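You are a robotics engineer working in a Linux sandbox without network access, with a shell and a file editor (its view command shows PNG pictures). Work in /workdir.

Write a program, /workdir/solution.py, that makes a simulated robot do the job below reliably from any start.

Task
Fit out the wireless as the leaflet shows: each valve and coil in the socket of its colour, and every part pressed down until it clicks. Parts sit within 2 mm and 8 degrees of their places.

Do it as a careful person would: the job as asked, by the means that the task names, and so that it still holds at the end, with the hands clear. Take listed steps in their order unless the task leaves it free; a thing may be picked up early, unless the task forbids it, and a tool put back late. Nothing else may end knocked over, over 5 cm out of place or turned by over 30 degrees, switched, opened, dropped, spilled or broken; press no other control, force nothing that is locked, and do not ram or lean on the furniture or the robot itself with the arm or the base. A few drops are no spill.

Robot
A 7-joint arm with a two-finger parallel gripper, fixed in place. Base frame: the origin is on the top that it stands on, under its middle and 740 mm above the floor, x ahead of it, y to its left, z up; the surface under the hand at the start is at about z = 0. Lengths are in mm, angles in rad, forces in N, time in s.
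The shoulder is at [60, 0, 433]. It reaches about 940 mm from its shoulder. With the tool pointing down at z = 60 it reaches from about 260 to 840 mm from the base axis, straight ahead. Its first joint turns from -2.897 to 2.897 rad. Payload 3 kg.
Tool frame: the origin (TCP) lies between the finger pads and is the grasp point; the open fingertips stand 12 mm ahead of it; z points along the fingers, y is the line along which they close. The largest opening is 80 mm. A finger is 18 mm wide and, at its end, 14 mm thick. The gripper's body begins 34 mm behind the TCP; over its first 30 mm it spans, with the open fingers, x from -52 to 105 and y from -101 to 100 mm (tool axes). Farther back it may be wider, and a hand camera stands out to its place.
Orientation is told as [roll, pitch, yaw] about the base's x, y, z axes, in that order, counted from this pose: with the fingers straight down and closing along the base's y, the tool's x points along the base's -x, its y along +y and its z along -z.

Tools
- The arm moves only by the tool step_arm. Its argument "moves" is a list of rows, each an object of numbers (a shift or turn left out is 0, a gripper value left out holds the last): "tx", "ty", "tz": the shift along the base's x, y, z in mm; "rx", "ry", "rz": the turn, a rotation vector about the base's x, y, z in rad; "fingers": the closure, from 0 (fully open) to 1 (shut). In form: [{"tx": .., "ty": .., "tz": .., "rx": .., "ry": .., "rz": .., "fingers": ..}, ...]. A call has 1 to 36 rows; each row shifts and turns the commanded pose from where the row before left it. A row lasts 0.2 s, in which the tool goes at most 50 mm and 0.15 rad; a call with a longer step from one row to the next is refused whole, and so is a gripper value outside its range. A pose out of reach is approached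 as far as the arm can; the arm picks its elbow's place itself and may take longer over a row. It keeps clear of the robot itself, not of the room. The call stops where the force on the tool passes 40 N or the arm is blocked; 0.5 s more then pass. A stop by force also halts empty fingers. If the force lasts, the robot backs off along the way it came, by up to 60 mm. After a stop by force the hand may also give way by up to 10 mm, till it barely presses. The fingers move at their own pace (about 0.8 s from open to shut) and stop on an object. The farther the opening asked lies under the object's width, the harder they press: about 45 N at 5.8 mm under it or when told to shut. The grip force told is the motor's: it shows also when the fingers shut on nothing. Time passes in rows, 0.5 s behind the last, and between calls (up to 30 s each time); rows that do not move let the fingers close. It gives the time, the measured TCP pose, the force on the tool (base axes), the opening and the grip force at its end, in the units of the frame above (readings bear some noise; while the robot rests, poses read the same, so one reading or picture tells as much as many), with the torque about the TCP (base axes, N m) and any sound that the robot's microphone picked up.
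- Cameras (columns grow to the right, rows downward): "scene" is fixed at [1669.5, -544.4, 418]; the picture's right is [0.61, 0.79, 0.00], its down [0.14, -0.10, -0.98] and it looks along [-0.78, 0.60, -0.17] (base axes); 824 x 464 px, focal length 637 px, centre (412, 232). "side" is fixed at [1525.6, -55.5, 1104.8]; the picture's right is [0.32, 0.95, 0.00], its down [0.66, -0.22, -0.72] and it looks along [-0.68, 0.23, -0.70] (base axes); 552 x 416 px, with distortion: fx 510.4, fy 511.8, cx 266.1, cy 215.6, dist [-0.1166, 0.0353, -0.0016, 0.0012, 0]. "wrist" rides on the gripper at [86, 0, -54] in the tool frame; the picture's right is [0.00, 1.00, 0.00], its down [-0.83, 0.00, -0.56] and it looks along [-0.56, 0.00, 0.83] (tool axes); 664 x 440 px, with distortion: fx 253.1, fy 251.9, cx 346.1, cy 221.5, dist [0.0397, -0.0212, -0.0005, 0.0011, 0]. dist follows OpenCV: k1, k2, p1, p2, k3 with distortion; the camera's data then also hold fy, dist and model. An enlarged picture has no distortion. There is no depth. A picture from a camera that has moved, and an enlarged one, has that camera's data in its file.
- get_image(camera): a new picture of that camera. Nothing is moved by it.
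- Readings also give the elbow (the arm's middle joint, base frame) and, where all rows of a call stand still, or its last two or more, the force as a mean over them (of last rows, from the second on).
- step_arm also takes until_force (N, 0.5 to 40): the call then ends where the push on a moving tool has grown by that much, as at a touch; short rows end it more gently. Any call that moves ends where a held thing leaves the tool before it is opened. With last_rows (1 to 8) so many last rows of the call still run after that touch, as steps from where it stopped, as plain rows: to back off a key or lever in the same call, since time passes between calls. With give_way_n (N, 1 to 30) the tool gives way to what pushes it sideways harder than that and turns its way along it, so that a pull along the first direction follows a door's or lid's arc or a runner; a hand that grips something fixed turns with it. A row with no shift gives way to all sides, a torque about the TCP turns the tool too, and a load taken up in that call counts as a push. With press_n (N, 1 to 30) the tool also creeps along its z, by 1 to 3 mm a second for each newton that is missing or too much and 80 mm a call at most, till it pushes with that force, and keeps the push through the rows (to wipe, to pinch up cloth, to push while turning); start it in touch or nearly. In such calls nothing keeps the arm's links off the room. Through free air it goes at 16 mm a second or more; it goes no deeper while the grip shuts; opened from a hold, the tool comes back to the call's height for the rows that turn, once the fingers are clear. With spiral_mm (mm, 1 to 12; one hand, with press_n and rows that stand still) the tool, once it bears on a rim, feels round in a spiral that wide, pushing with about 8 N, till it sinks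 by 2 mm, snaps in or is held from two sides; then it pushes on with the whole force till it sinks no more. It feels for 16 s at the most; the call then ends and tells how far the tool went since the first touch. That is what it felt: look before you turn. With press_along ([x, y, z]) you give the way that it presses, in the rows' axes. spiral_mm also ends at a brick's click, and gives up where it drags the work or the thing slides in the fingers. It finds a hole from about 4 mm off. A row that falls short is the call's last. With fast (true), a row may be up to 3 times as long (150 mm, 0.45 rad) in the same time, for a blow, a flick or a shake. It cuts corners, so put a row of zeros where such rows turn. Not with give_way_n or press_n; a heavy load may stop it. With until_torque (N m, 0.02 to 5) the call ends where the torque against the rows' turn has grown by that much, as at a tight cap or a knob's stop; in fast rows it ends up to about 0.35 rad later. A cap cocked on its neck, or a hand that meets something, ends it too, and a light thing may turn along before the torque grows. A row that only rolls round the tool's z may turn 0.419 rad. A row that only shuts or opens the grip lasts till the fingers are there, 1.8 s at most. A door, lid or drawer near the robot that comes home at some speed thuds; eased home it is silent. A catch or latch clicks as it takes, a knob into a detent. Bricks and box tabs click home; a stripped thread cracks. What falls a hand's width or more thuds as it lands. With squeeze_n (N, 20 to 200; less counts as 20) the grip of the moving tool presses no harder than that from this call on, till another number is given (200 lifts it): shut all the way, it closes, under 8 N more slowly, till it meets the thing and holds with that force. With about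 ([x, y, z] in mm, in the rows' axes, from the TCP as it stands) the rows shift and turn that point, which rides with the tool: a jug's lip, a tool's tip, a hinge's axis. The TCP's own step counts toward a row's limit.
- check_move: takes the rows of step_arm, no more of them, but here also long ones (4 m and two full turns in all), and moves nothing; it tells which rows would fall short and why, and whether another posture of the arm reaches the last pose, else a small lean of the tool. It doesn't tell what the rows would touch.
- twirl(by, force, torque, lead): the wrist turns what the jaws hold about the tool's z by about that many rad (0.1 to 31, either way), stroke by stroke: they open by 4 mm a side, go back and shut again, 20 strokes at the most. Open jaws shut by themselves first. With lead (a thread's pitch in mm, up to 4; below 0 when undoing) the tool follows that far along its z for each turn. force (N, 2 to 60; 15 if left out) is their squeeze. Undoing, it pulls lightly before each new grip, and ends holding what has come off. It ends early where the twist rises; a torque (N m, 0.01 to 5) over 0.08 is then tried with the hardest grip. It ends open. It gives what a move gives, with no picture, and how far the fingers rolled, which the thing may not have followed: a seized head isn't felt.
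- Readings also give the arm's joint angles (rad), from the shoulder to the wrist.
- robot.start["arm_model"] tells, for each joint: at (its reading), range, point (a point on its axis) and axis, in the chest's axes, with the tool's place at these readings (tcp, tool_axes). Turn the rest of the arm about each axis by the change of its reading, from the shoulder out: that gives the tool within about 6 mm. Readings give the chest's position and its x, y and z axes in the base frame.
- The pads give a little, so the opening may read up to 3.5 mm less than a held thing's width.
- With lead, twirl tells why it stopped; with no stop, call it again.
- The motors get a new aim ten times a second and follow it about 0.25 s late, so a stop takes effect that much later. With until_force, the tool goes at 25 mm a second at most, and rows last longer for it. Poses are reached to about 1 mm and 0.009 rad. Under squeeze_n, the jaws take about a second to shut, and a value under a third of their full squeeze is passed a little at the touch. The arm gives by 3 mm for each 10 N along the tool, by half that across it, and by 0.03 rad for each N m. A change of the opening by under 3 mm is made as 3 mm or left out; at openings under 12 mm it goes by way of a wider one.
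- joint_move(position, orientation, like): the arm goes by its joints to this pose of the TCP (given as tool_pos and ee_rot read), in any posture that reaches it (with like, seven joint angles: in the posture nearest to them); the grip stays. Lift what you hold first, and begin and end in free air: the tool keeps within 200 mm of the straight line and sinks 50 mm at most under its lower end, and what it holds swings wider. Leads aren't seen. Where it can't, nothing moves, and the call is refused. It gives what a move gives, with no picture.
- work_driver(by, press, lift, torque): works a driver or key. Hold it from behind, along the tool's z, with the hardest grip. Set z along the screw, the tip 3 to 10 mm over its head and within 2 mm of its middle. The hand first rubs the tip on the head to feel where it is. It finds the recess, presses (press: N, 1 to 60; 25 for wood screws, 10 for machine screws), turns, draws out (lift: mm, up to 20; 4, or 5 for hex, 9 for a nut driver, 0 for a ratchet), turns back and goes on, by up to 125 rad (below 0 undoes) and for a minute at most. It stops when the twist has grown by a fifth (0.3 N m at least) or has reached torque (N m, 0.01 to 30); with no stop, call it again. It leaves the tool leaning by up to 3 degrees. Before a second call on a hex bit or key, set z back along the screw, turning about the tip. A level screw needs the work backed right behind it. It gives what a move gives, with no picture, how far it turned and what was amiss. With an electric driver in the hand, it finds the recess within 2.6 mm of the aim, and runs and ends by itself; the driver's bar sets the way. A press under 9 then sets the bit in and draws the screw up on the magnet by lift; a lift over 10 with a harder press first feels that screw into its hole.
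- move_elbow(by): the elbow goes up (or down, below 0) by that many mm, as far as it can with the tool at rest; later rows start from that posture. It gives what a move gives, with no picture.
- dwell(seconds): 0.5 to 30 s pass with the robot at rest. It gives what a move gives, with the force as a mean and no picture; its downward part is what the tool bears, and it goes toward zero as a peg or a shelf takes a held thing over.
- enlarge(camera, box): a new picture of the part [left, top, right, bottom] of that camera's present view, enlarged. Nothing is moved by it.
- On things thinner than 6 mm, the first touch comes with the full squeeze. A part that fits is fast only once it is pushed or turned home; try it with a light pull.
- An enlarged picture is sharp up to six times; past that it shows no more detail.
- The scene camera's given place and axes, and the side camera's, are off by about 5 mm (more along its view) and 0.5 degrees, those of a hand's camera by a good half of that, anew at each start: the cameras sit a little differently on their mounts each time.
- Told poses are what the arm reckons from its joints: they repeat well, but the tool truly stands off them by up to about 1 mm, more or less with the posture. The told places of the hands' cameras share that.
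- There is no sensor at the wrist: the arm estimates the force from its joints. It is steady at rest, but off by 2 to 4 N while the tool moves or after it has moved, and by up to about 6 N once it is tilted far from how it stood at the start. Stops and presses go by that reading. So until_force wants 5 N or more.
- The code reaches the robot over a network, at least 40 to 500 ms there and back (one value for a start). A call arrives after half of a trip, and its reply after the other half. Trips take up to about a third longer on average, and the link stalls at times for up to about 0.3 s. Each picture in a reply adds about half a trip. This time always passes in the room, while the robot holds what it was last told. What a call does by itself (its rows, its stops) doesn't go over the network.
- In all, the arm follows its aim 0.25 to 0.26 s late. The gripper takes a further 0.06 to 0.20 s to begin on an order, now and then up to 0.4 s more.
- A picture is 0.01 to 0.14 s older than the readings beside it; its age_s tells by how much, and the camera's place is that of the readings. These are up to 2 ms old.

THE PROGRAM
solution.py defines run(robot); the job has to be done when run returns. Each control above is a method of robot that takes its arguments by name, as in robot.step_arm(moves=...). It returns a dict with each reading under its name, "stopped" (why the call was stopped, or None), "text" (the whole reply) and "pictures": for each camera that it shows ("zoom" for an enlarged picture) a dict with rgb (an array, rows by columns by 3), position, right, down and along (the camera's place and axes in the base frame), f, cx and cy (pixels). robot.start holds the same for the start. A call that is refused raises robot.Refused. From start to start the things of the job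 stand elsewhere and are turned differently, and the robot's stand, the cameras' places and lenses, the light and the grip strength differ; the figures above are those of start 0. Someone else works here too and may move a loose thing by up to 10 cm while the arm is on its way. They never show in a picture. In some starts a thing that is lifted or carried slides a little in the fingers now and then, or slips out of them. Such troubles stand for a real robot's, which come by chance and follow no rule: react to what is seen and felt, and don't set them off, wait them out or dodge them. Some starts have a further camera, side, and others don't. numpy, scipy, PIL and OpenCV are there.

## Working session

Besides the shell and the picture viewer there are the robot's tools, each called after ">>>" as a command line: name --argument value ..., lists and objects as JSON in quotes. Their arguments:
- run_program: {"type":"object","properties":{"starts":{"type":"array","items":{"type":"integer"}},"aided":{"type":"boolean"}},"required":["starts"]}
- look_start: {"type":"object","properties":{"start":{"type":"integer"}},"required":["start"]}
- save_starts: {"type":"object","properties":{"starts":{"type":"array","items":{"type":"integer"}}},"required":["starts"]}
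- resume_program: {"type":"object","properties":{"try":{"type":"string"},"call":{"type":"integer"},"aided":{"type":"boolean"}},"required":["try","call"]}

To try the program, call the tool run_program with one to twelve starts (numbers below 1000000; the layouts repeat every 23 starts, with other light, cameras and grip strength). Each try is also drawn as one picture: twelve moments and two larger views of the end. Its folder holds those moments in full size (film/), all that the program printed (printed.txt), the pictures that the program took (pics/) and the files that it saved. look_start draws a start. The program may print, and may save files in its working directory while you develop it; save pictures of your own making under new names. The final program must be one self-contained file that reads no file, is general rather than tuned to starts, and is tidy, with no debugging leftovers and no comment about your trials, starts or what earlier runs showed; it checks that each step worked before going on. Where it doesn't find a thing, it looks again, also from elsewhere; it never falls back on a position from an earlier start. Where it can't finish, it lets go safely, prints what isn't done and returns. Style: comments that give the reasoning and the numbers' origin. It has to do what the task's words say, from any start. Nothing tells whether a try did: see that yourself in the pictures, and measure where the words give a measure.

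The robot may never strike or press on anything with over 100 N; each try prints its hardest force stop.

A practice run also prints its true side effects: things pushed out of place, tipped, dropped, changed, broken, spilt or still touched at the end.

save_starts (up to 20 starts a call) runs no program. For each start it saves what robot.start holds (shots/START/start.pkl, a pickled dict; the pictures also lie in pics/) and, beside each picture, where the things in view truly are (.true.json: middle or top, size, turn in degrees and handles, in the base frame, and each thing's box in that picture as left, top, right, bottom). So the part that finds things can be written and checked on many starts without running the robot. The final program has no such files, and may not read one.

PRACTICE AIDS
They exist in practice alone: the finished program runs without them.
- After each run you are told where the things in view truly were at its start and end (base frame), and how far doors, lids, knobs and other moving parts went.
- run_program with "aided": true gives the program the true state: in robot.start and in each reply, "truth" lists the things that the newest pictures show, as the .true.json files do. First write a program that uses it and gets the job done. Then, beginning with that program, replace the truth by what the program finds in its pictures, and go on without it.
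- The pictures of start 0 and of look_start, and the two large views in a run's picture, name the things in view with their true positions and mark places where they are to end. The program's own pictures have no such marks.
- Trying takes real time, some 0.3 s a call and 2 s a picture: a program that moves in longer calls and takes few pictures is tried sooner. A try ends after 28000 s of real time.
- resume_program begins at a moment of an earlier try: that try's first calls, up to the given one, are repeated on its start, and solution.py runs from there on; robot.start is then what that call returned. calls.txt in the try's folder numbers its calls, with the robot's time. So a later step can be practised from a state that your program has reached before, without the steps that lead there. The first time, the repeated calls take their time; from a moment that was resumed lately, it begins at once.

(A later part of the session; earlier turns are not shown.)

```bash
cd /workdir; cat src/a_head.py src/b_arm.py src/c_shapes.py
```

```text
"""Fit out the wireless as its leaflet shows.

The program finds the case and the loose parts with the wrist camera, fits a
model of each part to the pictures, and plans every pick and set-down against
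a model of the hand, the arm and the table.  Lengths are in mm, angles in rad.
Poses are 4x4 matrices, in the base frame unless their name says otherwise.
"""
import contextlib
import functools
import itertools

import cv2
import numpy as np
from scipy import ndimage
from scipy.optimize import least_squares
from scipy.spatial.transform import Rotation, Slerp

DEG = np.pi / 180
UP = np.array([0.0, 0.0, 1.0])


# --------------------------------------------------------------------------
# Rigid motions
# --------------------------------------------------------------------------

def turn(axis, angle):
    """Rotation matrices about axis 0, 1 or 2; angle may be an array."""
    angle = np.asarray(angle, float)
    i, j = (axis + 1) % 3, (axis + 2) % 3
    R = np.zeros(angle.shape + (3, 3))
    R[..., axis, axis] = 1
    R[..., i, i] = R[..., j, j] = np.cos(angle)
    R[..., j, i] = np.sin(angle)
    R[..., i, j] = -np.sin(angle)
    return R


def pose(R=np.eye(3), p=(0, 0, 0)):
    R, p = np.asarray(R, float), np.asarray(p, float)
    T = np.zeros(np.broadcast_shapes(R.shape[:-2], p.shape[:-1]) + (4, 4))
    T[..., :3, :3], T[..., :3, 3], T[..., 3, 3] = R, p, 1
    return T


def inv(T):
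    R = np.swapaxes(T[..., :3, :3], -1, -2)
    return pose(R, -np.einsum('...ij,...j->...i', R, T[..., :3, 3]))


def carry(T, points):
    """The points (n, 3) or the point (3,) moved by each of the poses T."""
    points = np.asarray(points, float)
    if points.ndim == 1:
        return T[..., :3, :3] @ points + T[..., :3, 3]
    return points @ np.swapaxes(T[..., :3, :3], -1, -2) + T[..., None, :3, 3]


def shifted(T, by):
    return pose(T[..., :3, :3], T[..., :3, 3] + by)


def small_motion(x):
    """The pose for a shift x[:3] and a rotation vector x[3:6]."""
    return pose(Rotation.from_rotvec(x[..., 3:6]).as_matrix(), x[..., :3])


def difference(A, B):
    """Shift and rotation vector that take pose A to pose B."""
    return B[:3, 3] - A[:3, 3], Rotation.from_matrix(B[:3, :3] @ A[:3, :3].T).as_rotvec()


def unit(v):
    return v / np.maximum(np.linalg.norm(v, axis=-1, keepdims=True), 1e-9)


def frame_along(z):
    """Rotations whose z axis is z and whose y axis is level."""
    z = unit(np.asarray(z, float))
    return turn(2, np.arctan2(z[..., 1], z[..., 0])) @ turn(1, np.arccos(np.clip(z[..., 2], -1, 1)))


def grid(*axes):
    """All combinations of the values given, one column for each axis."""
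    return np.stack(np.meshgrid(*axes, indexing='ij'), -1).reshape(-1, len(axes)).astype(float)


def spaced(low, high, step):
    """From low to high inclusive, at most step apart."""
    return np.linspace(low, high, int(np.ceil(abs(high - low) / step)) + 1)


# --------------------------------------------------------------------------
# The arm: link lengths as robot.start["arm_model"] gives them, at zero readings
# --------------------------------------------------------------------------

SHOULDER = np.array([60.0, 0.0, 433.0])
UPPER_ARM = np.array([82.5, 0.0, 316.0])
FOREARM = np.array([-82.5, 0.0, 384.0])
WRIST_TO_TCP = np.array([-88.0, 0.0, 207.0])
JOINT_LOW = np.array([-2.862, -1.727, -2.862, 0.105, -2.862, -0.575, -3.647])
JOINT_HIGH = np.array([2.862, 1.727, 2.862, 3.036, 2.862, 3.124, 2.076])
FINGERS_DOWN = np.diag([-1.0, 1.0, -1.0])


def links(q):
    """Poses of the upper arm, the elbow, the forearm, the wrist and the tool."""
    q = np.moveaxis(np.asarray(q, float), -1, 0)
    R3 = turn(2, q[0]) @ turn(1, q[1]) @ turn(2, q[2])
    R4 = R3 @ turn(1, q[3])
    R5 = R4 @ turn(2, q[4])
    R6 = R5 @ turn(1, q[5])
    elbow = SHOULDER + R3 @ UPPER_ARM
    wrist = elbow + R4 @ FOREARM
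    return (pose(R3, SHOULDER), pose(R4, elbow), pose(R5, wrist), pose(R6, wrist),
            pose(R6 @ turn(2, q[6]), wrist + R6 @ WRIST_TO_TCP))


def postures(T, step=0.06):
    """Joint angles that reach the tool poses T (n, 4, 4), and the index of each one's pose.

    The last joint is stepped through its range; the other six then follow in
    closed form, since the first three axes meet and so do the fifth and sixth.
    """
    which, q7 = grid(np.arange(len(T)), np.arange(JOINT_LOW[6] + 0.1, JOINT_HIGH[6] - 0.1, step)).T
    which = which.astype(int)
    R6 = T[which, :3, :3] @ turn(2, -q7)
    v = np.einsum('nji,nj->ni', R6, SHOULDER - T[which, :3, 3]) + WRIST_TO_TCP
    a, b = np.linalg.norm(UPPER_ARM), np.linalg.norm(FOREARM)
    bend = np.arctan2(UPPER_ARM[0], UPPER_ARM[2]) - np.arctan2(FOREARM[0], FOREARM[2])
    found = []
    with np.errstate(invalid='ignore', divide='ignore'):
        q4 = bend + np.arccos(((v ** 2).sum(1) - a * a - b * b) / (2 * a * b))
        m = -FOREARM - turn(1, -q4) @ UPPER_ARM
        for wrist_side in (1, -1):
            q6 = -np.arctan2(v[:, 0], v[:, 2]) + wrist_side * np.arccos(m[:, 2] / np.hypot(v[:, 0], v[:, 2]))
            w = np.einsum('nij,nj->ni', turn(1, q6), v)
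            q5 = np.arctan2(0, m[:, 0]) - np.arctan2(w[:, 1], w[:, 0])
            R3 = R6 @ turn(1, -q6) @ turn(2, -q5) @ turn(1, -q4)
            for s in (1, -1):
                q = np.stack([np.arctan2(s * R3[:, 1, 2], s * R3[:, 0, 2]), s * np.arccos(R3[:, 2, 2]),
                              np.arctan2(s * R3[:, 2, 1], -s * R3[:, 2, 0]), q4, q5, q6, q7], 1)
                q = (q - JOINT_LOW) % (2 * np.pi) + JOINT_LOW
                good = (q < JOINT_HIGH).all(1)
                found.append((q[good], which[good]))
    return np.concatenate([f[0] for f in found]), np.concatenate([f[1] for f in found])


def jacobian(q):
    """Tool speed (m and rad) for each joint's speed, for postures (n, 7)."""
    upper, elbow, fore, wrist, tool = links(q)
    axes = np.stack([np.broadcast_to(UP, (len(q), 3)), turn(2, q[:, 0])[:, :, 1], upper[:, :3, 2], elbow[:, :3, 1],
                     fore[:, :3, 2], wrist[:, :3, 1], tool[:, :3, 2]], 1)
    points = np.stack([T[:, :3, 3] for T in (upper, upper, upper, elbow, fore, wrist, tool)], 1)
    return np.swapaxes(np.concatenate([np.cross(axes, points[:, -1:] - points) / 1000, axes], 2), 1, 2)


def follow(q, T, rounds=12):
    """The postures that the arm comes to from q (n, 7) by short straight moves to T; NaN where it can't."""
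    lost = np.isnan(q).any(1)
    q = np.nan_to_num(q)
    low, high = np.minimum(JOINT_LOW, q - 0.01), np.maximum(JOINT_HIGH, q + 0.01)
    for _ in range(rounds):
        now = links(q)[-1]
        error = np.concatenate([(T[..., :3, 3] - now[:, :3, 3]) / 1000, Rotation.from_matrix(
            T[..., :3, :3] @ np.swapaxes(now[:, :3, :3], 1, 2)).as_rotvec()], 1)
        J = jacobian(q)
        step = np.swapaxes(J, 1, 2) @ np.linalg.solve(J @ np.swapaxes(J, 1, 2) + 1e-4 * np.eye(6), error[..., None])
        q += step[..., 0] / np.maximum(1, np.abs(step).max(1) / 0.2)
    q[lost | (np.abs(error).max(1) > 1e-3) | ((q < low) | (q > high)).any(1)] = np.nan
    return q


def trace(q, path):
    """The postures on the way from q through the tool poses of the path; None if the arm can't follow smoothly."""
    found = [q[None]]
    for T in path:
        found.append(follow(found[-1], T, 5))
        if not np.abs(found[-1] - found[-2]).max() < 0.35:
            return None
    return np.concatenate(found[1:])


def awkwardness(q):
    """A cost for postures near a joint's end, or with the elbow swung out."""
    room = np.minimum(q - JOINT_LOW, JOINT_HIGH - q)
    cramped = (np.maximum(0, 0.45 - room) ** 2).sum(1) * 25
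    upper = turn(2, q[:, 0]) @ turn(1, q[:, 1]) @ turn(2, q[:, 2])
    out = upper @ UPPER_ARM
    reach = unit(out + upper @ turn(1, q[:, 3]) @ FOREARM.T)
    out = unit(out - reach * (out * reach).sum(1, keepdims=True))
    swing = np.arccos(np.clip((out * unit(UP - reach * reach[:, 2:])).sum(1), -1, 1))
    return cramped + swing ** 2 + 0.1 * q[:, 2] ** 2 + np.where(room.min(1) < 0.1, np.inf, 0)


def clumsiness(q):
    """A cost for postures near a singularity, where straight moves go wrong."""
    agility = np.linalg.svd(jacobian(q) * np.array([1, 1, 1, 0.3, 0.3, 0.3])[:, None], compute_uv=False)[:, -1]
    return np.where(agility < 0.025, np.inf, 40 * np.maximum(0, 0.08 - agility))

# --------------------------------------------------------------------------
# Shapes.  All sizes were read off enlarged, calibrated wrist pictures.
# --------------------------------------------------------------------------

def box_distance(points, low, high):
    x, y, z = [np.abs(points[..., k] - (low[k] + high[k]) / 2) - (high[k] - low[k]) / 2 for k in range(3)]
    return np.sqrt(x.clip(0) ** 2 + y.clip(0) ** 2 + z.clip(0) ** 2) + np.minimum(np.maximum(np.maximum(x, y), z), 0)


def post_distance(points, x, y, radius, top):
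    side, above = np.hypot(points[..., 0] - x, points[..., 1] - y) - radius, points[..., 2] - top
    return np.hypot(np.maximum(side, 0), np.maximum(above, 0)) + np.minimum(np.maximum(side, above), 0)


def box_faces(low, high, step):
    """Points on a box's faces, with their normals."""
    points, normals = [], []
    for axis, (sign, end) in itertools.product(range(3), ((-1, low), (1, high))):
        face = grid(*[[end[k]] if k == axis else spaced(low[k], high[k], step) for k in range(3)])
        points.append(face)
        normals.append(np.tile(sign * np.eye(3)[axis], (len(face), 1)))
    return np.concatenate(points), np.concatenate(normals)


def box_points(low, high, step):
    return np.unique(box_faces(low, high, step)[0], axis=0)


def ring(radius, z, count):
    a = np.arange(count) * 2 * np.pi / count
    return np.stack([radius * np.cos(a), radius * np.sin(a), np.full(count, float(z))], 1)


PIN_LENGTH, PIN_RADIUS = 11.0, 2.0
PIN_PROFILE = [(-11, 0, 'pin'), (-11, 1, 'pin'), (-9, 2, 'pin'), (0, 2, 'pin')]
FOUR_PINS, TWO_PINS, NO_PINS = ring(8, 0, 4), ring(9.5, 0, 2), np.zeros((0, 3))
# The base hides the pins from the camera until the fingers are tilted by 25 degrees.
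PINS_IN_VIEW = ((25, 35, 50, 70), (1.5, 0, 0, 2))
ANY_TILT = ((-80, -20, 10, 50, 80), (4, 1, 0, 0, 3))


class Shape:
    """A turned body with pins and bars; z runs up its axis from the face that it seats on.

    profile lists (z, radius, colour of the stretch that follows), from the axis at the
    bottom round to the axis at the top.  key is its most telling colour and the height of that.
    grips lists the heights where the pads may take it.  seating gives the tilts of the fingers from its
    axis (degrees) at which it may be seated, with a cost for each.
    """

    def __init__(self, profile, key=None, pins=NO_PINS, bars=(), grips=(), seating=PINS_IN_VIEW):
        self.profile, self.key, self.pins, self.bars = profile, key, pins, bars
        self.grips, self.seating = grips, seating
        self.z, self.r = np.array([p[:2] for p in profile], float).T
        self.top = max([self.z.max()] + [high[2] for _, high in bars])
        self.bottom = -PIN_LENGTH if len(pins) else 0.0
        self.middle = np.array([0, 0, (self.top + self.bottom) / 2])
        self.pieces = [(self, np.zeros(3))]
        self.hides_spin = len(pins) > 0 and not bars      # only the pins tell how it is turned
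        self.points, self.normals, self.colours = self.surface(4.0)
        tips = [pins + [0, 0, z] for z in (-PIN_LENGTH, -PIN_LENGTH / 2)]
        self.hull = np.concatenate([self.surface(7.0)[0]] + tips + ([wire_points(7.0)] if bars else []))
        self.reach = np.linalg.norm(self.hull - self.middle, axis=1).max()
        # Distances from the turned body, tabulated over (z, radius) in cells of 0.25 mm.
        solid = np.zeros((640, 240), np.uint8)
        outline = np.stack([self.r, self.z + 32], 1)
        cv2.fillPoly(solid, [np.round(outline * 4).astype(np.int32)], 1)
        self.table = (ndimage.distance_transform_edt(1 - solid) - ndimage.distance_transform_edt(solid)
                      + np.where(solid, 1.0, 0.0)) / 4

    def surface(self, step):
        """Points about step apart on the body and the bars, with normals and colour names."""
        points, normals, colours = [], [], []
        for (z0, r0, colour), (z1, r1, _) in zip(self.profile, self.profile[1:]):
            length = np.hypot(z1 - z0, r1 - r0)
            rows = max(1, round(length / step))
            for t in (np.arange(rows) + 0.5) / rows if step < 5 else np.arange(rows) / rows:
                r = r0 + t * (r1 - r0)
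                count = max(1, round(2 * np.pi * r / step * (min(1, length / step) if step < 5 else 1)))
                points.append(ring(r, z0 + t * (z1 - z0), count))
                normals.append(ring((z1 - z0) / length, (r0 - r1) / length, count))
                colours += [colour] * count
        for low, high in self.bars:
            inset = 2 * (step < 5)
            p, n = box_faces(np.add(low, inset), np.subtract(high, inset), step)
            points.append(p + inset * n)
            normals.append(n)
            colours += ['beech'] * len(p)
        return np.concatenate(points), np.concatenate(normals), np.array(colours)

    def distance(self, points, pins=True, wires=True):
        """Signed distance from points, given in the shape's frame."""
        z, r = (points[..., 2] + 32) * 4, np.hypot(points[..., 0], points[..., 1]) * 4
        i, j = np.clip(z, 0, 639), np.minimum(r, 239)
        d = self.table[(i + 0.5).astype(int), (j + 0.5).astype(int)]
        beyond = np.hypot(z - i, r - j) / 4
        d = np.where(beyond > 0, np.hypot(d, beyond), d)
        for pin in self.pins if pins else ():
            along = points[..., 2] - np.clip(points[..., 2], PIN_RADIUS - PIN_LENGTH, 0)
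            d = np.minimum(d, np.sqrt((points[..., 0] - pin[0]) ** 2 + (points[..., 1] - pin[1]) ** 2 + along ** 2)
                           - PIN_RADIUS)
        for low, high in self.bars:
            d = np.minimum(d, box_distance(points, low, high))
        if self.bars and wires:
            half = WIRES[0] / np.sqrt(2) + 1
            d = np.minimum(d, box_distance((points - [0, 0, CROSS]) @ turn(1, 45 * DEG),
                                           (-half, -1, -half), (half, 1, half)))
        return d

    def width(self, height):
        """How wide the shape is between pads that are centred at this height."""
        radii = np.interp(height + np.array([-7, 0, 7]), self.z, self.r)
        return 2 * max([radii.max()] + [high[1] for _, high in self.bars])


# The aerial's bars cross at this height; three square turns of wire have these half diagonals.
CROSS, WIRES = 88.0, (40.0, 33.0, 26.0)


def wire_points(step):
    t = spaced(0, 1, step / (WIRES[0] * np.sqrt(2)))
    return np.concatenate([np.stack([sx * WIRES[0] * t, 0 * t, CROSS + sz * WIRES[0] * (1 - t)], 1)
                           for sx in (-1, 1) for sz in (-1, 1)])


def valve(colour, radius, top):
    return Shape([(0, 0, 'brown'), (0, 16, 'brown'), (20, 16, 'brown'), (20, 15, colour), (32, radius, colour),
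                  (top - 25, radius, colour), (top - 15, 11.8, 'black'), (top - 5, 11.5, 'black'),
                  (top - 1, 7, 'black'), (top, 0, None)], (colour, top / 2 + 3), FOUR_PINS,
                 grips=[10] + list(spaced(36, top - 27, 4)))


def coil(colour, top):
    return Shape([(0, 0, 'brown'), (0, 16, 'brown'), (20, 16, 'brown'), (20, 19, 'brown'), (24, 19, 'brown'),
                  (24, 18, colour), (top - 4, 18, 'brown'), (top - 4, 19, 'brown'), (top, 19, 'brown'), (top, 0, None)],
                 (colour, top / 2 + 10), TWO_PINS, grips=[10] + list(spaced(34, top - 14, 4)) + [top - 3])


SHAPES = {
    'grey valve': valve('grey', 16, 68),
    'gold valve': valve('gold', 19, 82),
    'red valve': valve('red', 19, 82),
    'green coil': coil('green', 58),
    'blue coil': coil('blue', 70),
    'can': Shape([(0, 0, 'dark'), (0, 23, 'metal'), (0, 25.5, 'metal'), (90, 25.5, 'metal'), (93, 23.5, 'metal'),
                  (93, 0, None)], ('metal', 46), grips=spaced(40, 80, 8), seating=ANY_TILT),
    'aerial': Shape([(0, 0, 'brown'), (0, 16, 'brown'), (20, 16, 'brown'), (20, 0, None)], ('brown', 10), TWO_PINS,
                    bars=[((-3.8, -3.8, 20), (3.8, 3.8, 135)), ((-45, -3, CROSS - 4), (45, 3, CROSS + 4))],
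                    grips=(10, 33, 37, 112, 124), seating=((-90, -20, 0, 30, 90), (5, 1, 0, 0, 3))),
    'knob': Shape([(0, 0, 'brown'), (0, 13, 'cream'), (0, 27, 'cream'), (4, 27, 'cream'), (4, 13.3, 'brown'),
                   (23.5, 13.7, 'brown'), (27, 11, 'brown'), (27, 0, None)], ('brown', 14), grips=(2, 14, 17, 20),
                  seating=((-40, -10, 10, 50, 80), (6, 2, 0, 0, 3))),
}

# The leaflet's steps 2 to 7; the parts of one step may go in either order.
STEPS = (('grey valve',), ('can',), ('gold valve', 'red valve'), ('aerial',), ('green coil', 'blue coil'), ('knob',))

# The work board's frame: origin on the table under the board's middle, x along the rack,
# y from the rack to the case.  The case's frame has the same axes, under the case's middle.
BOARD_TOP, RACK_TOP, PANEL_TOP, SOCKET_TOP, SPINDLE_TOP = 10.0, 24.0, 68.0, 80.0, 82.0
CASE_ON_BOARD = pose(p=(0, 65, 0))
CASE_BOX = ((-140, -80, BOARD_TOP), (140, 80, PANEL_TOP))
NAME_PLATE = ((-52, -80.5, 28), (52, -79, 50))
TABLE_BOX = ((-600, -425, -30), (600, 372, 0))
BOARD_BOX = ((-310, -165, 0), (310, 165, BOARD_TOP))
RACK_BOXES = (((-190, -127.5, 0), (190, -82.5, RACK_TOP)), ((220, -42.5, 0), (270, 2.5, RACK_TOP)))
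RACK_HOLES = [(x, -105) for x in (-160, -80, 0, 80, 160)] + [(245, -20)]
LEAFLET_BOX = ((160, 168, 0), (580, 362, 266))
LEAFLET_LEAN = 20 * DEG
# Each socket's place on the case, its radius and its colour.
SOCKETS = {'grey valve': (-98, 38, 22, 'grey'), 'gold valve': (-28, 38, 20, 'gold'), 'red valve': (38, 38, 20, 'red'),
           'aerial': (105, 38, 20, 'cream'), 'green coil': (-98, -40, 20, 'green'), 'blue coil': (-28, -40, 20, 'blue')}
SPINDLE = (70, -40)
SEATS = {name: (x, y, SOCKET_TOP) for name, (x, y, _, _) in SOCKETS.items()}
SEATS.update({'can': (-98, 38, PANEL_TOP), 'knob': SPINDLE + (PANEL_TOP,)})
# The robot's stand in the base frame, and its foot, its column and the pole behind it (x, y, radius, top).
STAND_BOX = ((-195, -142, 68), (150, 214, 101))
ROBOT_POSTS = ((0, 30, 135, 70), (50, 0, 110, 520), (-140, 165, 55, 2000))


class Landmarks:
    """Shapes at fixed places, which are fitted to a picture as one."""

    def __init__(self, pieces):
        self.pieces = [(shape, np.array(place, float)) for shape, place in pieces]


def hole(radius):
    return Shape([(0, radius + 1, 'top'), (0, radius, 'dark'), (0, 0, None)])


def stud(radius, height, bevel):
    return Shape([(-height, 0, 'foot'), (-height, radius, 'side'), (-bevel, radius, 'bevel'),
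                  (0, radius - bevel, 'top'), (0, 0, None)])


PIN_HOLE = hole(2.15)
CASE_MARKS = Landmarks([(stud(radius, SOCKET_TOP - PANEL_TOP, 1), (x, y, SOCKET_TOP))
                        for x, y, radius, _ in SOCKETS.values()]
                       + [(PIN_HOLE, pin + SEATS[name]) for name in SOCKETS for pin in SHAPES[name].pins]
                       + [(stud(3, SPINDLE_TOP - PANEL_TOP, 0.5), SPINDLE + (SPINDLE_TOP,))])
RACK_MARKS = Landmarks([(hole(12), (x, y - CASE_ON_BOARD[1, 3], RACK_TOP)) for x, y in RACK_HOLES])


def hole_distance(points):
    """Distance of points in the board's frame from the nearest of the rack's holes, below 0 inside one."""
    return np.sqrt(np.min([(points[..., 0] - x) ** 2 + (points[..., 1] - y) ** 2 for x, y in RACK_HOLES], 0)) - 12


@functools.cache
def one_finger():
    """Points on a shut finger in the tool frame: the pad, the slanting shank and the root."""
    tip = box_points((-9, 0, -6), (9, 14, 12), 4.7)
    tip[:, 2] -= np.where((tip[:, 2] > 11) & (np.abs(tip[:, 0]) > 8), 2.5, 0)
    shank = box_points((-10, 8, -22), (10, 15, -6), 6)
    shank[:, 1] += (-6 - shank[:, 2]) * 0.65
    return np.concatenate([tip, shank, box_points((-10.5, 12, -34), (10.5, 26, -22), 7)])


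def finger_points(opening):
    one = one_finger() + [0, opening / 2, 0]
    return np.concatenate([one, one * [1, -1, 1]])


def hand_points(step):
    """Points on the gripper's body, the camera on its stalk, the block opposite and the flange."""
    body = box_points((-1, -102, -102), (1, 102, -34), np.minimum(step, 11) * 1.0)
    body = np.concatenate([body[np.abs(body[:, 0]) > 0.5], grid((-0.5, 0, 0.5), spaced(-102, 102, step), [-34]),
                           grid((-0.5, 0, 0.5), (-102, 102), spaced(-102, -34, step))])
    body[:, 0] *= np.interp(-body[:, 2], (34, 42, 80), (18, 22, 31))
    camera = box_points((-13, -13, -13), (13, 13, 13), step) @ turn(1, -34 * DEG).T + [92.5, 0, -64]
    stalk = box_points((0, -5, -5), (56, 5, 5), step) @ turn(1, -22 * DEG).T + [30, 0, -93]
    flange = [ring(45, z, int(290 / step)) for z in spaced(-155, -106, 2 * step)]
    return np.concatenate([body, camera, stalk, box_points((-52, -17, -84), (-30, 17, -44), step),
                           box_points((-38, -90, -142), (38, -44, -106), 2 * step),
                           box_points((-12, 44, -127), (12, 103, -102), 2 * step)] + flange)


HAND_FINE, HAND_COARSE = hand_points(8), hand_points(24)

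# Balls that cover the arm: (index into links(), centre in that link's frame, radius).
ARM_BALLS = ([(3, (-88, 0, z), 52) for z in (40, 0, -35)] + [(3, (-40, 0, 0), 55), (3, (0, -12, 0), 58)]
             + [(2, (0, 72, 0), 60), (2, (0, 70, -60), 52), (2, (0, 55, -125), 50), (2, (0, 20, -190), 66),
                (2, (0, 0, -260), 66), (1, (-50, -20, 70), 75), (1, (0, 40, 0), 72), (1, (0, -40, 0), 72)])


class World:
    """What stands where: the case on its board, and the parts.  All that is under the level counts as solid."""

    def __init__(self, case, parts=(), level=0.0):
        self.case, self.board, self.parts, self.level = case, case @ inv(CASE_ON_BOARD), dict(parts), level

    def without(self, *names):
        return World(self.case, {n: T for n, T in self.parts.items() if n not in names})

    def with_part(self, name, T):
        return World(self.case, {**self.parts, name: T})

    def seat(self, name):
        return self.case @ pose(p=SEATS[name])

    def solids(self):
        """Each thing as (its frame, a box round it in that frame, its distance function)."""
        def box(corners):
            return corners, lambda p: box_distance(p, *corners)

        def post(x, y, r, top):
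            return ((x - r, y - r, 0), (x + r, y + r, top)), lambda p: post_distance(p, x, y, r, top)

        def rack(corners):
            return corners, lambda p: np.maximum(box_distance(p, *corners), -hole_distance(p))

        def leaflet(p):
            front = (LEAFLET_BOX[0][1] - p[:, 1]) * np.cos(LEAFLET_LEAN) + p[:, 2] * np.sin(LEAFLET_LEAN)
            return np.maximum(box_distance(p, *LEAFLET_BOX), front)

        on_case = [box(CASE_BOX), post(*SPINDLE, 3, SPINDLE_TOP)] + [post(*s[:3], SOCKET_TOP) for s in SOCKETS.values()]
        solids = ([(self.board,) + solid for solid in [rack(c) for c in RACK_BOXES] + [(LEAFLET_BOX, leaflet)]]
                  + [(self.case,) + solid for solid in on_case]
                  + [(np.eye(4),) + solid for solid in [box(STAND_BOX)] + [post(*p) for p in ROBOT_POSTS]]
                  + [(T, (SHAPES[n].hull.min(0) - 1, SHAPES[n].hull.max(0) + 1), SHAPES[n].distance)
                     for n, T in self.parts.items()] + [(self.board,) + box(BOARD_BOX)])
        corners = [carry(T, grid(*np.transpose(bounds))) for T, bounds, _ in solids]
        return [(inv(T), c.min(0), c.max(0), measure) for (T, _, measure), c in zip(solids, corners)]

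    def distance(self, points, floor=True, within=40.0):
        """Distance of points (..., 3) from the nearest thing; exact only up to `within`."""
        flat = points.reshape(-1, 3)
        x, y, z = np.ascontiguousarray(flat.T, np.float32)
        d = np.minimum(z - self.level, within) if floor else np.full(len(z), within, np.float32)
        span = np.array([(c.min(initial=np.inf) - within, c.max(initial=-np.inf) + within) for c in (x, y, z)])
        for to_local, low, high, measure in self.solids if floor else self.solids[:-1]:
            if (low < span[:, 1]).all() and (high > span[:, 0]).all():
                low, high = (low - within).tolist(), (high + within).tolist()
                near = np.flatnonzero((z < high[2]) & (x > low[0]) & (x < high[0]) & (y > low[1]) & (y < high[1]))
                d[near] = np.minimum(d[near], measure(carry(to_local, flat[near])))
        return d.reshape(points.shape[:-1])

    def gap(self, T, points, **options):
        """The least distance of the points from anything, for each of the poses T."""
        return self.distance(carry(T, points), **options).min(-1)

    def arm_gap(self, q, held=NO_PINS):
        """The least distance of the arm from anything, and of the hand from the arm, for postures (n, 7)."""
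        frames = links(q)
        centres = np.stack([carry(frames[k], c) for k, c, _ in ARM_BALLS], 1)
        radii = np.array([r for _, _, r in ARM_BALLS])
        gap = (self.distance(centres, within=120.0) - radii).min(1)
        hand = carry(frames[-1], np.concatenate([HAND_COARSE[HAND_COARSE[:, 2] > -103][::2], held]))
        own = np.linalg.norm(hand[:, :, None] - centres[:, None, 7:10], axis=-1) - radii[7:10]
        return np.minimum(gap, own.min((1, 2)) + 10)
```

```bash
cd /workdir; cat src/d_motion.py src/e_camera.py
```

```text
# --------------------------------------------------------------------------
# Moving
# --------------------------------------------------------------------------

class Setback(Exception):
    """A step didn't work; the job goes on from a fresh look."""


class Dropped(Setback):
    """The part has left the fingers."""


FULL_OPENING = 80.0
ARM_MARGIN = 12.0
LEAST_ARM_GAP = 4.0     # where there is no other way; the balls that stand for the arm are on the large side
FREE_AIR = 24.0         # long moves begin and end at least this far from everything
WIDE_BERTH = 60.0       # the same for joint moves, whose path is not known exactly
CARRY_STEP = 14.0       # 70 mm/s: a round part that slips out at a brisker pace rolls off the table
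HAND_CORNERS = grid((-50, 105), (-100, 100), (-150, 0))


def crowding(world, q, margin=ARM_MARGIN):
    """A cost for postures in which the arm is nearer to something than the margin."""
    gap = world.arm_gap(q)
    return np.where(gap > LEAST_ARM_GAP, 1.5 * np.maximum(margin - gap, 0), np.inf)


def as_row(shift, twist):
    return dict(zip(('tx', 'ty', 'tz', 'rx', 'ry', 'rz'), np.r_[shift, twist].tolist()))


def round_the_column(a, b, t, bulge=0.0):
    """Points at the shares t (n, 1) of the way from a to b, which bends round the robot's own column."""
    points, arc = a + t * (b - a), np.sin(np.pi * t)
    out = points[:, :2] - SHOULDER[:2]
    radius = np.linalg.norm(out, axis=1, keepdims=True)
    least = np.minimum(380, radius[0] + t * (radius[-1] - radius[0]) + 0.25 * np.linalg.norm(b - a) * arc)
    points[:, :2] = SHOULDER[:2] + unit(out) * (np.maximum(radius, least) + bulge * arc)
    return points


def reach(world, tools, near=None, margin=ARM_MARGIN):
    """For each tool pose, the cost of the handiest free posture (infinite if there is none), and that posture."""
    costs, best = np.full(len(tools), np.inf), np.zeros((len(tools), 7))
    q, which = postures(tools, 0.12)
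    cost = awkwardness(q) + (0 if near is None else 0.25 * np.linalg.norm(q - near, axis=1))
    order = np.lexsort((cost, which))
    order = order[cost[order] < 8]
    rank = np.arange(len(order)) - np.searchsorted(which[order], which[order])
    for k in (0, 2, 5, 9, 14):
        trial = order[(rank == k) & (cost[order] < costs[which[order]] - 0.3)]
        if len(trial):
            total = cost[trial] + clumsiness(q[trial]) + crowding(world, q[trial], margin)
            better = total < costs[which[trial]]
            costs[which[trial[better]]], best[which[trial[better]]] = total[better], q[trial[better]]
    return costs, best


class Arm:
    """The robot's calls, with the commanded pose and what the hand holds kept track of."""

    def __init__(self, robot):
        self.robot = robot
        self.clicked = False
        self.held = None          # the name of the part in the fingers
        self.in_hand = None       # its pose in the tool frame
        self.grip_width = None
        self.note(robot.start)
        self.aim = self.tool
        self.lag = np.zeros(6)    # by how much the commanded pose has lately led the measured one

    def note(self, reply):
        self.reply = reply
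        self.tool = pose(Rotation.from_euler('xyz', reply['ee_rot']).as_matrix() @ FINGERS_DOWN, reply['tool_pos'])
        self.q = np.array(reply['joint angles'], float)
        self.force = np.array(reply['wrist_force'], float)
        self.opening = reply['gripper_width']
        self.listen(reply)

    def listen(self, reply):
        self.clicked |= any(sound in str(reply.get('heard')) for sound in ('snap', 'click'))

    def check_hold(self):
        """The fingers are told to shut, so they close further as soon as the part slides or goes."""
        if self.held and (self.opening < self.grip_width - 2 or self.reply['grip_force'] < 8):
            self.fingers(0)
            self.grip_width = self.opening
            if self.opening < 2.5:
                name, self.held = self.held, None
                raise Dropped(f'the {name} left the fingers')

    def line(self, T, step=30.0, **options):
        """Go straight to T at step mm a row; tell whether the call was stopped on the way."""
        shift, twist = difference(self.aim, T)
        count = int(max(1, np.ceil(np.linalg.norm(shift) / step), np.ceil(np.linalg.norm(twist) / 0.03)))
        count = min(count, 36)
        start = self.aim
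        self.note(self.robot.step_arm(moves=[as_row(shift / count, twist / count)] * count, **options))
        stopped = bool(self.reply['stopped'])
        self.aim = T
        if stopped:
            # A touch leaves the commanded pose on the line, as far along as the tool got.
            part = (self.tool[:3, 3] - start[:3, 3]) @ shift / max(shift @ shift, 1e-9)
            self.aim = pose(Rotation.from_rotvec(np.clip(part, 0, 1) * twist).as_matrix() @ start[:3, :3],
                            start[:3, 3] + part * shift)
        if np.linalg.norm(self.aim[:3, 3] - self.tool[:3, 3]) > 4 and np.linalg.norm(self.force) < 6:
            self.aim, stopped = self.tool, True      # the rows fell short
        self.check_hold()
        return stopped

    def steer(self, T, **options):
        """Like line, but allowing for the joints' friction, which leaves the tool up to 1 mm off its aim."""
        stopped = self.line(pose(Rotation.from_rotvec(self.lag[3:]).as_matrix() @ T[:3, :3], T[:3, 3] + self.lag[:3]),
                            **options)
        if not stopped:
            self.lag += 0.6 * (np.concatenate(difference(self.tool, self.aim)) - self.lag)
        return stopped

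    def fingers(self, opening, **options):
        self.note(self.robot.step_arm(moves=[{'fingers': float(np.clip(1 - opening / FULL_OPENING, 0, 1))}], **options))

    def moving_points(self, body=HAND_COARSE):
        """The hand with what it holds, in the tool frame."""
        load = [carry(self.in_hand, SHAPES[self.held].hull)] if self.held else []
        return np.concatenate([body, finger_points(self.opening)[::3]] + load)

    @property
    def load(self):
        """A few points on what is held, in the tool frame."""
        return carry(self.in_hand, SHAPES[self.held].hull[::8]) if self.held else NO_PINS

    def in_rows(self, path):
        """The path of tool poses, cut evenly into steps that are fit to be rows."""
        def steps(points):
            return np.linalg.norm(np.diff(carry(path, points), axis=0), axis=-1).max(-1, initial=0)

        turns = Rotation.from_matrix(path[:, :3, :3])
        effort = np.max([steps(HAND_CORNERS) / 32, (turns[1:] * turns[:-1].inv()).magnitude() / 0.12,
                         steps(self.load.mean(0, keepdims=True) if self.held else NO_PINS) / CARRY_STEP], 0)
        done = np.r_[0, np.cumsum(effort + 1e-6)]
        at = spaced(0, done[-1], 1)
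        return pose(Slerp(done, turns)(at).as_matrix(), np.stack([np.interp(at, done, x) for x in path[:, :3, 3].T], 1))

    def course(self, world, goal, inner=None):
        """Rows that lead clear of everything to the tool pose of the posture goal, or None.

        The way is as low as things allow, so that what is carried has not far to fall.  In straight moves the
        arm picks its posture itself; that has to be about as good as the goal, or as what the goal leads to
        at the pose inner.
        """
        points, ends = self.moving_points(), np.stack([self.aim, links(goal)[-1]])
        middle = pose(p=self.load.mean(0) if self.held else np.zeros(3))
        (a, b), twist = (ends @ middle)[:, :3, 3], difference(*ends)[1]
        t = np.linspace(0, 1, int((np.linalg.norm(b - a) + 200 * np.abs(goal - self.q).max()) / 25) + 3)[:, None]
        lifts = np.arange(0, 330, 12.0)

        def margins(gaps, most):
            """The ends may be nearer to things than is kept on the way."""
            away = np.arange(len(gaps))
            return np.minimum(most, np.minimum(gaps[0] + away, gaps[-1] + away[::-1])) - 2

        def handiness(q):
            q = q[None] if inner is None else follow(q[None], inner)
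            return np.inf if np.isnan(q).any() else (awkwardness(q) + clumsiness(q) + crowding(world, q))[0]

        # The tool turns the shortest way, or else as it would if all joints went evenly.
        turnings = (Rotation.from_rotvec(t * twist).as_matrix() @ ends[0, :3, :3],
                    links(self.q + t * (goal - self.q))[-1][:, :3, :3])
        for (bulge, extra), R in itertools.product(((0, 0), (0, 70), (90, 30), (90, 150)), turnings):
            path = pose(R, round_the_column(a, b, t, bulge)) @ inv(middle)
            path[0] = self.aim
            gaps = world.gap(path, points)
            margin = margins(gaps, 20)
            low = gaps < margin
            free = world.gap(shifted(path[low, None], lifts[:, None] * UP), points) > margin[low, None]
            if not free[:, -1].all():
                continue
            lift = extra * np.sqrt(np.sin(np.pi * t[:, 0]).clip(0))
            lift[low] = np.maximum(lift[low], lifts[len(lifts) - free[:, ::-1].argmin(1)])
            for _ in range(len(t) ** 2):        # like a string drawn taut over the obstacles
                lift[1:-1] = np.maximum(lift[1:-1], (lift[:-2] + lift[2:]) / 2)
            rows = self.in_rows(shifted(path, lift[:, None] * UP))
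            q = trace(self.q, rows)
            if q is None or not handiness(q[-1]) < max(handiness(goal), 1) + 1:
                continue
            gaps, arm_gaps = world.gap(rows, points), world.arm_gap(q, self.load)
            if ((gaps > margins(gaps, 12) - 1) & (arm_gaps > margins(arm_gaps, 20))).all():
                return rows
        return None

    def arrive(self, T):
        """Make sure that a long move has ended at T."""
        arrived = np.linalg.norm(T[:3, 3] - self.tool[:3, 3]) < 5
        self.aim, self.lag = T if arrived else self.tool, np.zeros(6)
        self.check_hold()
        if not arrived:
            raise Setback(f'a move was stopped ({self.reply["stopped"]})')

    def glide(self, rows):
        for first in range(0, len(rows) - 1, 36):
            some = rows[first:first + 37]
            self.note(self.robot.step_arm(moves=[as_row(*difference(A, B)) for A, B in zip(some, some[1:])]))
            self.arrive(some[-1])

    def route(self, world, goal):
        """Postures for joint moves that lead to the goal well clear of everything, or None.

        The joints go evenly from here to there, corrected so that the tool keeps to an arch over the table.
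        """
        points = self.moving_points()

        def gaps(q):
            return np.minimum(world.gap(links(q)[-1], points), world.arm_gap(q, self.load))

        def arch(a, b, lift):
            t = np.linspace(0, 1, int(np.abs(b - a).max() / 0.7) + 2 + (lift > 0) * 2)[:, None]
            q = a + t * (b - a)
            want = round_the_column(*links(np.stack([a, b]))[-1][:, :3, 3], t)
            want += lift * np.sqrt(np.sin(np.pi * t).clip(0)) * UP
            for _ in range(15):
                room = np.sqrt(np.clip(np.minimum(q - JOINT_LOW, JOINT_HIGH - q), 0, 0.5))
                J = jacobian(q)[:, :3] * room[:, None]
                error = (want - links(q)[-1][:, :3, 3])[..., None] / 1000
                move = np.swapaxes(J, 1, 2) @ np.linalg.solve(J @ np.swapaxes(J, 1, 2) + 2e-3 * np.eye(3), error)
                q[1:-1] = np.clip(q + (move[..., 0] * room).clip(-0.15, 0.15), JOINT_LOW + 0.1, JOINT_HIGH - 0.1)[1:-1]
            return q

        def clear(path):
            fine = np.concatenate([np.linspace(a, b, int(np.abs(b - a).max() / 0.05) + 3)[:-1]
                                   for a, b in zip(path, path[1:])] + [path[-1:]])
            gap = gaps(fine)
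            return (gap > min(35, gap[0] - 1, gap[-1] - 1)).all() and np.abs(np.diff(path, axis=0)).max() < 1.1

        for lift in (0, 50, 110, 180, 260):
            path = arch(self.q, goal, lift)
            if clear(path):
                return path
        draw = np.random.default_rng(0)
        for _ in range(60):
            via = np.clip((self.q + goal) / 2 + draw.normal(0, 0.6, 7), JOINT_LOW + 0.2, JOINT_HIGH - 0.2)
            if gaps(via[None])[0] > 35:
                path = np.concatenate([arch(self.q, via, 40), arch(via, goal, 40)[1:]])
                if clear(path):
                    return path
        return None

    def swing(self, world, goal):
        """Change over to the posture goal by joint moves, out in the open."""
        path = self.route(world, goal)
        if path is None:
            raise Setback('no free way for the arm')
        for q in path[1:]:
            T = links(q)[-1]
            try:
                self.note(self.robot.joint_move(
                    position=T[:3, 3].tolist(), like=q.tolist(),
                    orientation=Rotation.from_matrix(T[:3, :3] @ FINGERS_DOWN).as_euler('xyz').tolist()))
            except self.robot.Refused as refusal:
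                dev_note('refused', self.q, q, self.tool[:3, 3], T[:3, 3], T[:3, 2], path=path)  #DEV
                raise Setback(f'a move was refused ({refusal})') from None
            self.arrive(T)

    def escape(self, world, T, q):
        """Tool poses that lead from T out into the open, and the posture there.

        This is a best-first search over small shifts and turns, since the way out from between the
        robot's own column and the case may be a winding one.
        """
        points = self.moving_points()
        shifts = 22 * unit(grid(*[(-1, 0, 1)] * 3))
        turns = np.concatenate([turn(axis, (-0.13, 0.13)) for axis in range(3)])
        seen, queue, least = set(), [], None
        ways, tools, q = [[T]], T[None], q[None]
        for _ in range(120):
            # The room for the hand and for the arm in mm, and for the joints in hundredths of a rad.
            gaps = np.stack([world.gap(tools, points, within=WIDE_BERTH), world.arm_gap(q, self.load),
                             100 * np.minimum(q - JOINT_LOW, JOINT_HIGH - q).min(1)], 1)
            least = np.minimum(gaps[0] - 1, 12) if least is None else least
            lack = (np.maximum((WIDE_BERTH, 30, 15) - gaps, 0).sum(1) + 10 * np.maximum(clumsiness(q).clip(0, 4) - 1, 0)
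                    + 0.3 * np.maximum(340 - np.linalg.norm((tools[:, :3, 3] - SHOULDER)[:, :2], axis=1), 0))
            for k in np.flatnonzero((gaps > least).all(1)):
                queue.append((lack[k] + 2 * len(ways[k]) - 0.05 * tools[k, 2, 3], lack[k], ways[k] + [tools[k]], q[k]))
            queue.sort(key=lambda entry: entry[0])
            for _, wanting, way, posture in queue:
                if wanting < 1:
                    return np.array(way), posture
            steps = []
            while queue and len(steps) < 100:
                _, _, way, posture = queue.pop(0)
                for step in [*shifted(way[-1], shifts), *pose(turns @ way[-1][:3, :3], way[-1][:3, 3])]:
                    cell = tuple(np.r_[step[:3, 3] / 16, step[:3, :3].ravel() / 0.1].round())
                    if cell not in seen:
                        seen.add(cell)
                        steps.append((way, step, posture))
            if not steps:
                break
            ways, tools, q = zip(*steps)
            before, q = q, follow(np.array(q), np.array(tools), 5)
            able = np.flatnonzero(np.abs(q - before).max(1) < 0.25)
            ways, tools, q = [ways[k] for k in able], np.array(tools)[able], q[able]
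        raise Setback('no way out into the open')

    def travel(self, world, goal, inner=None):
        """Go through free air to the tool pose of the posture goal, by straight moves if they will do."""
        rows = self.course(world, goal, inner)
        if rows is None:
            dev_note('  escape', self.held, self.q, goal, goal=goal, inner=inner, level=world.level)  #DEV
            self.glide(self.in_rows(self.escape(world, self.aim, self.q)[0]))
            rows = self.course(world, goal, inner)
        if rows is None:
            dev_note('  swing', self.held, self.q, goal, goal=goal, inner=inner, level=world.level)  #DEV
            way, posture = self.escape(world, links(goal)[-1], goal)
            self.swing(world, posture)
            rows = self.in_rows(np.concatenate([[self.aim], way[-2::-1]]))
            if trace(self.q, rows) is None:
                raise Setback('the arm came to an unfit posture')
        self.glide(rows)

    def way_out(self, world, T, q):
        """The nearest pose in free air that a straight move from T leads to, and the posture there."""
        points, options = self.moving_points(), []
        lengths = np.arange(0, 250, 8.0)
        outward = unit((T[:3, 3] - SHOULDER) * [1, 1, 0])
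        for k, way in enumerate((UP, unit(2 * UP - T[:3, 2]), unit(UP - T[:3, 2]), -T[:3, 2], unit(2 * UP + outward))):
            path = shifted(T, lengths[:, None] * way)
            there = follow(np.tile(q, (len(path), 1)), path)
            count = np.r_[np.isnan(there).any(1), True].argmax()
            if count:
                gap = np.minimum(world.gap(path[:count], points), world.arm_gap(there[:count]) + 8)
                # Beside the robot's own column there may be no more room however high the hand goes.
                end = np.argmax(gap > min(FREE_AIR, gap.max() - 1))
                squeeze = np.maximum(min(gap[0], 4) - gap[:end + 1].min(), 0)
                options.append((squeeze + 0.5 * k + 0.3 * max(FREE_AIR - gap[end], 0), path[end], there[end]))
        if not options:
            raise Setback('no straight way out')
        return min(options, key=lambda option: option[0])[1:]

    def come(self, world, T, inner, q):
        """Go to the pose T among things, through free air first and then feeling its way.

        From there the arm has to get on to the pose inner, which the posture q suits.
        """
        outside, posture = self.way_out(world, T, follow(q[None], T)[0])
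        self.travel(world, posture, inner)
        if np.linalg.norm(outside[:3, 3] - T[:3, 3]) > 1 and self.line(T, until_force=10):
            self.line(outside)
            raise Setback('the hand met something on its way in')

    def rise(self, world):
        """Get out into free air."""
        outside = self.way_out(world, self.aim, self.q)[0]
        if np.linalg.norm(outside[:3, 3] - self.aim[:3, 3]) > 1:
            self.line(outside, step=10 if self.held else 20)

# --------------------------------------------------------------------------
# The wrist camera
# --------------------------------------------------------------------------

def camera_pose(picture):
    axes = np.stack([picture['right'], picture['down'], picture['along']], 1)
    return pose(Rotation.from_matrix(axes).as_matrix(), picture['position'])


def sample(image, uv):
    """The image's values at the pixel positions uv (..., 2)."""
    flat = uv.reshape(-1, 2).astype(np.float32)
    flat = np.concatenate([flat, np.zeros((1024 - len(flat) % 1024, 2), np.float32)]).reshape(-1, 1024, 2)
    values = cv2.remap(image, flat, None, cv2.INTER_LINEAR, borderMode=cv2.BORDER_CONSTANT)
    return values.reshape((-1,) + image.shape[2:])[:uv.size // 2].reshape(uv.shape[:-1] + image.shape[2:])


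class View:
    """An enlarged picture (these have no distortion) with the camera's and the tool's pose."""

    def __init__(self, picture, told_mount, correction, opening):
        self.rgb = np.asarray(picture['rgb'], np.float32)
        self.f, self.centre = picture['f'], np.array([picture['cx'], picture['cy']])
        self.told = camera_pose(picture)
        self.camera = self.told @ correction
        self.tool = self.told @ inv(told_mount)
        self.opening = opening

    @property
    def eye(self):
        return self.camera[:3, 3]

    def open_view(self):
        """1 in the pixels that the fingers leave free, with 2 mm to spare."""
        mask = np.ones(self.rgb.shape[:2], np.float32)
        for finger in np.split(finger_points(self.opening), 2):
            for low, high in ((-6, 12), (-22, -6), (-34, -22)):
                piece = finger[(finger[:, 2] >= low) & (finger[:, 2] <= high)]
                piece = (piece[:, None] + grid(*[(-2, 2)] * 3)).reshape(-1, 3)
                cv2.fillConvexPoly(mask, cv2.convexHull(self.project(carry(self.tool, piece)).astype(np.int32)), 0)
        return mask

    def clear(self, points):
        """Which points lie in the picture and not behind the fingers."""
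        return (sample(self.open_view, self.project(points)) > 0.99) & ((points - self.eye) @ self.camera[:3, 2] > 20)

    def project(self, points, camera=None):
        camera = self.camera if camera is None else camera
        local = (points - camera[:3, 3]) @ camera[:3, :3]
        return local[..., :2] / np.maximum(local[..., 2:], 1) * self.f + self.centre

    def rays(self, uv):
        return unit(np.concatenate([(uv - self.centre) / self.f, np.ones(uv.shape[:-1] + (1,))], -1)
                    @ self.camera[:3, :3].T)

    def on_level(self, uv, z):
        rays = self.rays(uv)
        return self.eye + rays * (z - self.eye[2]) / np.minimum(rays[..., 2:], -1e-3)

    def inside(self, uv, border=0):
        return ((uv >= border) & (uv <= np.array(self.rgb.shape[1::-1]) - 1 - border)).all(-1)


class Camera:
    """Aims the wrist camera and takes its pictures."""

    def __init__(self, arm):
        self.arm = arm
        self.lens = arm.robot.start['pictures']['wrist']
        self.told_mount = inv(arm.tool) @ camera_pose(self.lens)
        self.correction = np.eye(4)

    @property
    def mount(self):
        return self.told_mount @ self.correction

    def shoot(self, points=None):
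        """A picture that is enlarged as far as it still shows the points; without points, the whole view."""
        size = np.array(self.lens['rgb'].shape[1::-1], float)
        middle, half = size / 2, size / 2 - 4
        if points is not None:
            local = carry(inv(self.arm.tool @ self.mount), points)
            uv = local[:, :2] / np.maximum(local[:, 2:], 1) * self.lens['f'] + [self.lens['cx'], self.lens['cy']]
            half = half * np.clip((np.ptp(uv, axis=0) / size).max(), 1 / 6, 1)
            middle = np.clip((uv.min(0) + uv.max(0)) / 2, half + 2, size - half - 2)
        reply = self.arm.robot.enlarge(camera='wrist', box=np.r_[middle - half, middle + half].tolist())
        self.arm.listen(reply)
        view = View(reply['pictures']['zoom'], self.told_mount, self.correction, self.arm.opening)
        dev_view(view, self.arm, reply)  #DEV
        return view

    def aim(self, world, target, directions, distances, costs=0.0, side=None):
        """Bring the camera to face the target from one of the directions; the cheapest is preferred.

        With side given, the picture's long side is laid along it.
        """
        which, distance, roll = grid(range(len(directions)), distances, np.arange(0, 360, 15) * DEG).T
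        back = unit(np.asarray(directions, float))[which.astype(int)]
        eyes = pose(frame_along(-back) @ turn(2, roll), target + back * distance[:, None])
        tools = eyes @ inv(self.mount)
        cost = np.broadcast_to(costs, len(directions))[which.astype(int)] + np.abs(distance - distances[0]) / 100
        if side is not None:
            cost = cost + 4 * (1 - np.abs(eyes[:, :3, 0] @ side))
        free = world.gap(tools, self.arm.moving_points()) > 30
        effort, q = reach(world, tools[free], self.arm.q, margin=25)
        effort += cost[free]
        best = [k for k in np.argsort(effort)[:12:3] if np.isfinite(effort[k])]
        for k in best:
            rows = self.arm.course(world, q[k])
            if rows is not None:
                return self.arm.glide(rows)
        for k in best:
            with contextlib.suppress(Setback):
                return self.arm.travel(world, q[k])
        raise Setback('no place to look from')


def from_above(azimuth, lean):
    """Unit vectors that lean by so much from the vertical, toward these azimuths."""
    azimuth, lean = np.broadcast_arrays(azimuth, lean)
    return np.stack([np.cos(azimuth) * np.sin(lean), np.sin(azimuth) * np.sin(lean), np.cos(lean)], -1)


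def spot_case(view):
    """The case's rough pose from a wide view, or None: four coloured sockets in their pattern on a dark panel."""
    log = np.log(cv2.GaussianBlur(view.rgb, (0, 0), 1) + 8)
    r, g, b = np.moveaxis(log, -1, 0)
    # Thresholds in log ratios, about halfway between each socket's colour and grey (or bare wood, for gold).
    masks = {'red': r - np.maximum(g, b) > 0.45, 'green': g - np.maximum(r, b) > 0.15,
             'blue': b - np.maximum(r, g) > 0.12, 'gold': (g - b > 0.4) & (r - g < 0.5)}
    _, _, stats, centres = cv2.connectedComponentsWithStats((masks['blue'] | masks['green']).astype(np.uint8))
    seeds = view.on_level(centres[1:][stats[1:, 4] > 60], SOCKET_TOP) * [1, 1, 0]
    seeds = seeds[np.linalg.norm(seeds, axis=1) < 1100]
    if not len(seeds):
        return None
    panel = grid(spaced(-125, 125, 12), (-68, 0, 68), [PANEL_TOP])
    discs = {colour: np.concatenate([ring(k, SOCKET_TOP, 10) for k in (13, 17)]) + [x, y, 0]
             for x, y, _, colour in SOCKETS.values() if colour in masks}

    def scores(T):
        seen = [sample(masks[c].astype(np.float32), view.project(carry(T, p))).mean(-1) for c, p in discs.items()]
        light = np.mean([sample(log.max(-1), view.project(carry(T, p))).mean(-1) for p in discs.values()], 0)
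        dark = (sample(log.max(-1), view.project(carry(T, panel))) < light[:, None] - 0.4).mean(-1)
        return np.mean(seen + [dark], 0)

    index, yaw = grid(range(len(seeds)), np.arange(0, 360, 3) * DEG).T
    T = np.concatenate([pose(turn(2, yaw), seeds[index.astype(int)]) @ pose(p=(-SOCKETS[n][0], -SOCKETS[n][1], 0))
                        for n in ('blue coil', 'green coil')])
    x = grid(*[spaced(-8, 8, 2)] * 2, [0], [0], [0], spaced(-4, 4, 1) * DEG)
    T = T[scores(T).argmax()] @ small_motion(x)
    score = scores(T)
    return T[score.argmax()] if score.max() > 0.8 else None


def socket_pixel(view, case, name):
    """Where the middle of a free socket's top is in the picture, from its holes; None if it doesn't show."""
    x, y, radius, _ = SOCKETS[name]
    cell, reach = 0.25, 24
    span = spaced(-radius - 3 - reach, radius + 3 + reach, cell)
    uv = view.project(carry(case, grid(span + x, span + y, [SOCKET_TOP]))).reshape(len(span), len(span), 2)
    flat = np.log(sample(view.rgb.max(-1), uv) + 15)
    skip = int(reach / cell)
    xy = grid(span[skip:-skip], span[skip:-skip]).reshape(len(span) - 2 * skip, -1, 2)
    holes = np.clip((np.linalg.norm(xy[:, :, None] - SHAPES[name].pins[:, :2], axis=-1).min(-1) - 2.15) / 0.7 + 0.5, 0, 1)
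    disc = np.linalg.norm(xy, axis=-1) < radius
    rough = cv2.matchTemplate(flat, (holes * disc).astype(np.float32), cv2.TM_CCOEFF_NORMED)
    inner = int((radius + 3 - 12.5) / cell)
    exact = cv2.matchTemplate(flat[inner:-inner, inner:-inner], holes[inner:-inner, inner:-inner].astype(np.float32),
                              cv2.TM_CCOEFF_NORMED)
    # The disc tells the place to a few mm, since its side shows too; the holes then tell it exactly.
    near = np.linalg.norm(np.indices(rough.shape).T - np.unravel_index(rough.argmax(), rough.shape), axis=-1).T
    i, j = np.unravel_index(np.where(near < 5 / cell, exact, -1)[1:-1, 1:-1].argmax(), np.subtract(exact.shape, 2))
    patch = exact[i:i + 3, j:j + 3]
    if patch[1, 1] < 0.7 or patch[1, 1] < patch.max():
        return None
    fine = [(v[0] - v[2]) / (2 * (v[0] - 2 * v[1] + v[2])) for v in (patch[:, 1], patch[1])]
    return view.project(carry(case, np.r_[(np.array([i, j]) + 1 + fine) * cell - reach + [x, y], SOCKET_TOP]))


def fit_case(views, case, correction=None):
    """The case's pose from its free sockets, and the camera's mounting error unless that is given.

    Also returns how many sockets were used.
    """
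    seen = [(k, np.array(SEATS[name], float), socket_pixel(view, case, name))
            for k, view in enumerate(views) for name in SOCKETS]
    seen = [s for s in seen if s[2] is not None]

    def unpack(x):
        return (case @ pose(turn(2, x[3]), x[:3]), small_motion(x[4:10]) if correction is None else correction)

    def misfit(x):
        T, fix = unpack(x)
        slips = x[10:].reshape(-1, 3)
        pixels = [views[k].project(carry(T, p) + slips[k], views[k].told @ fix) - uv for k, p, uv in seen]
        # Spreads: 0.2 px for a socket, 0.3 mm for the arm's reckoning in each posture, 1 mm for the table's
        # height, and the 3 mm and 0.3 degrees by which the hand's camera is said to be off.
        return np.r_[np.ravel(pixels) / 0.2, x[10:] / 0.3, x[2], x[[0, 1, 3]] / 100, x[4:7] / 3, x[7:10] / (0.3 * DEG)]

    x = least_squares(misfit, np.zeros(10 + 3 * len(views)), loss='soft_l1', f_scale=2, x_scale='jac').x
    good = (np.abs(misfit(x)[:2 * len(seen)]).reshape(-1, 2).max(1) < 6).sum() if seen else 0
    return unpack(x) + (good,)
```

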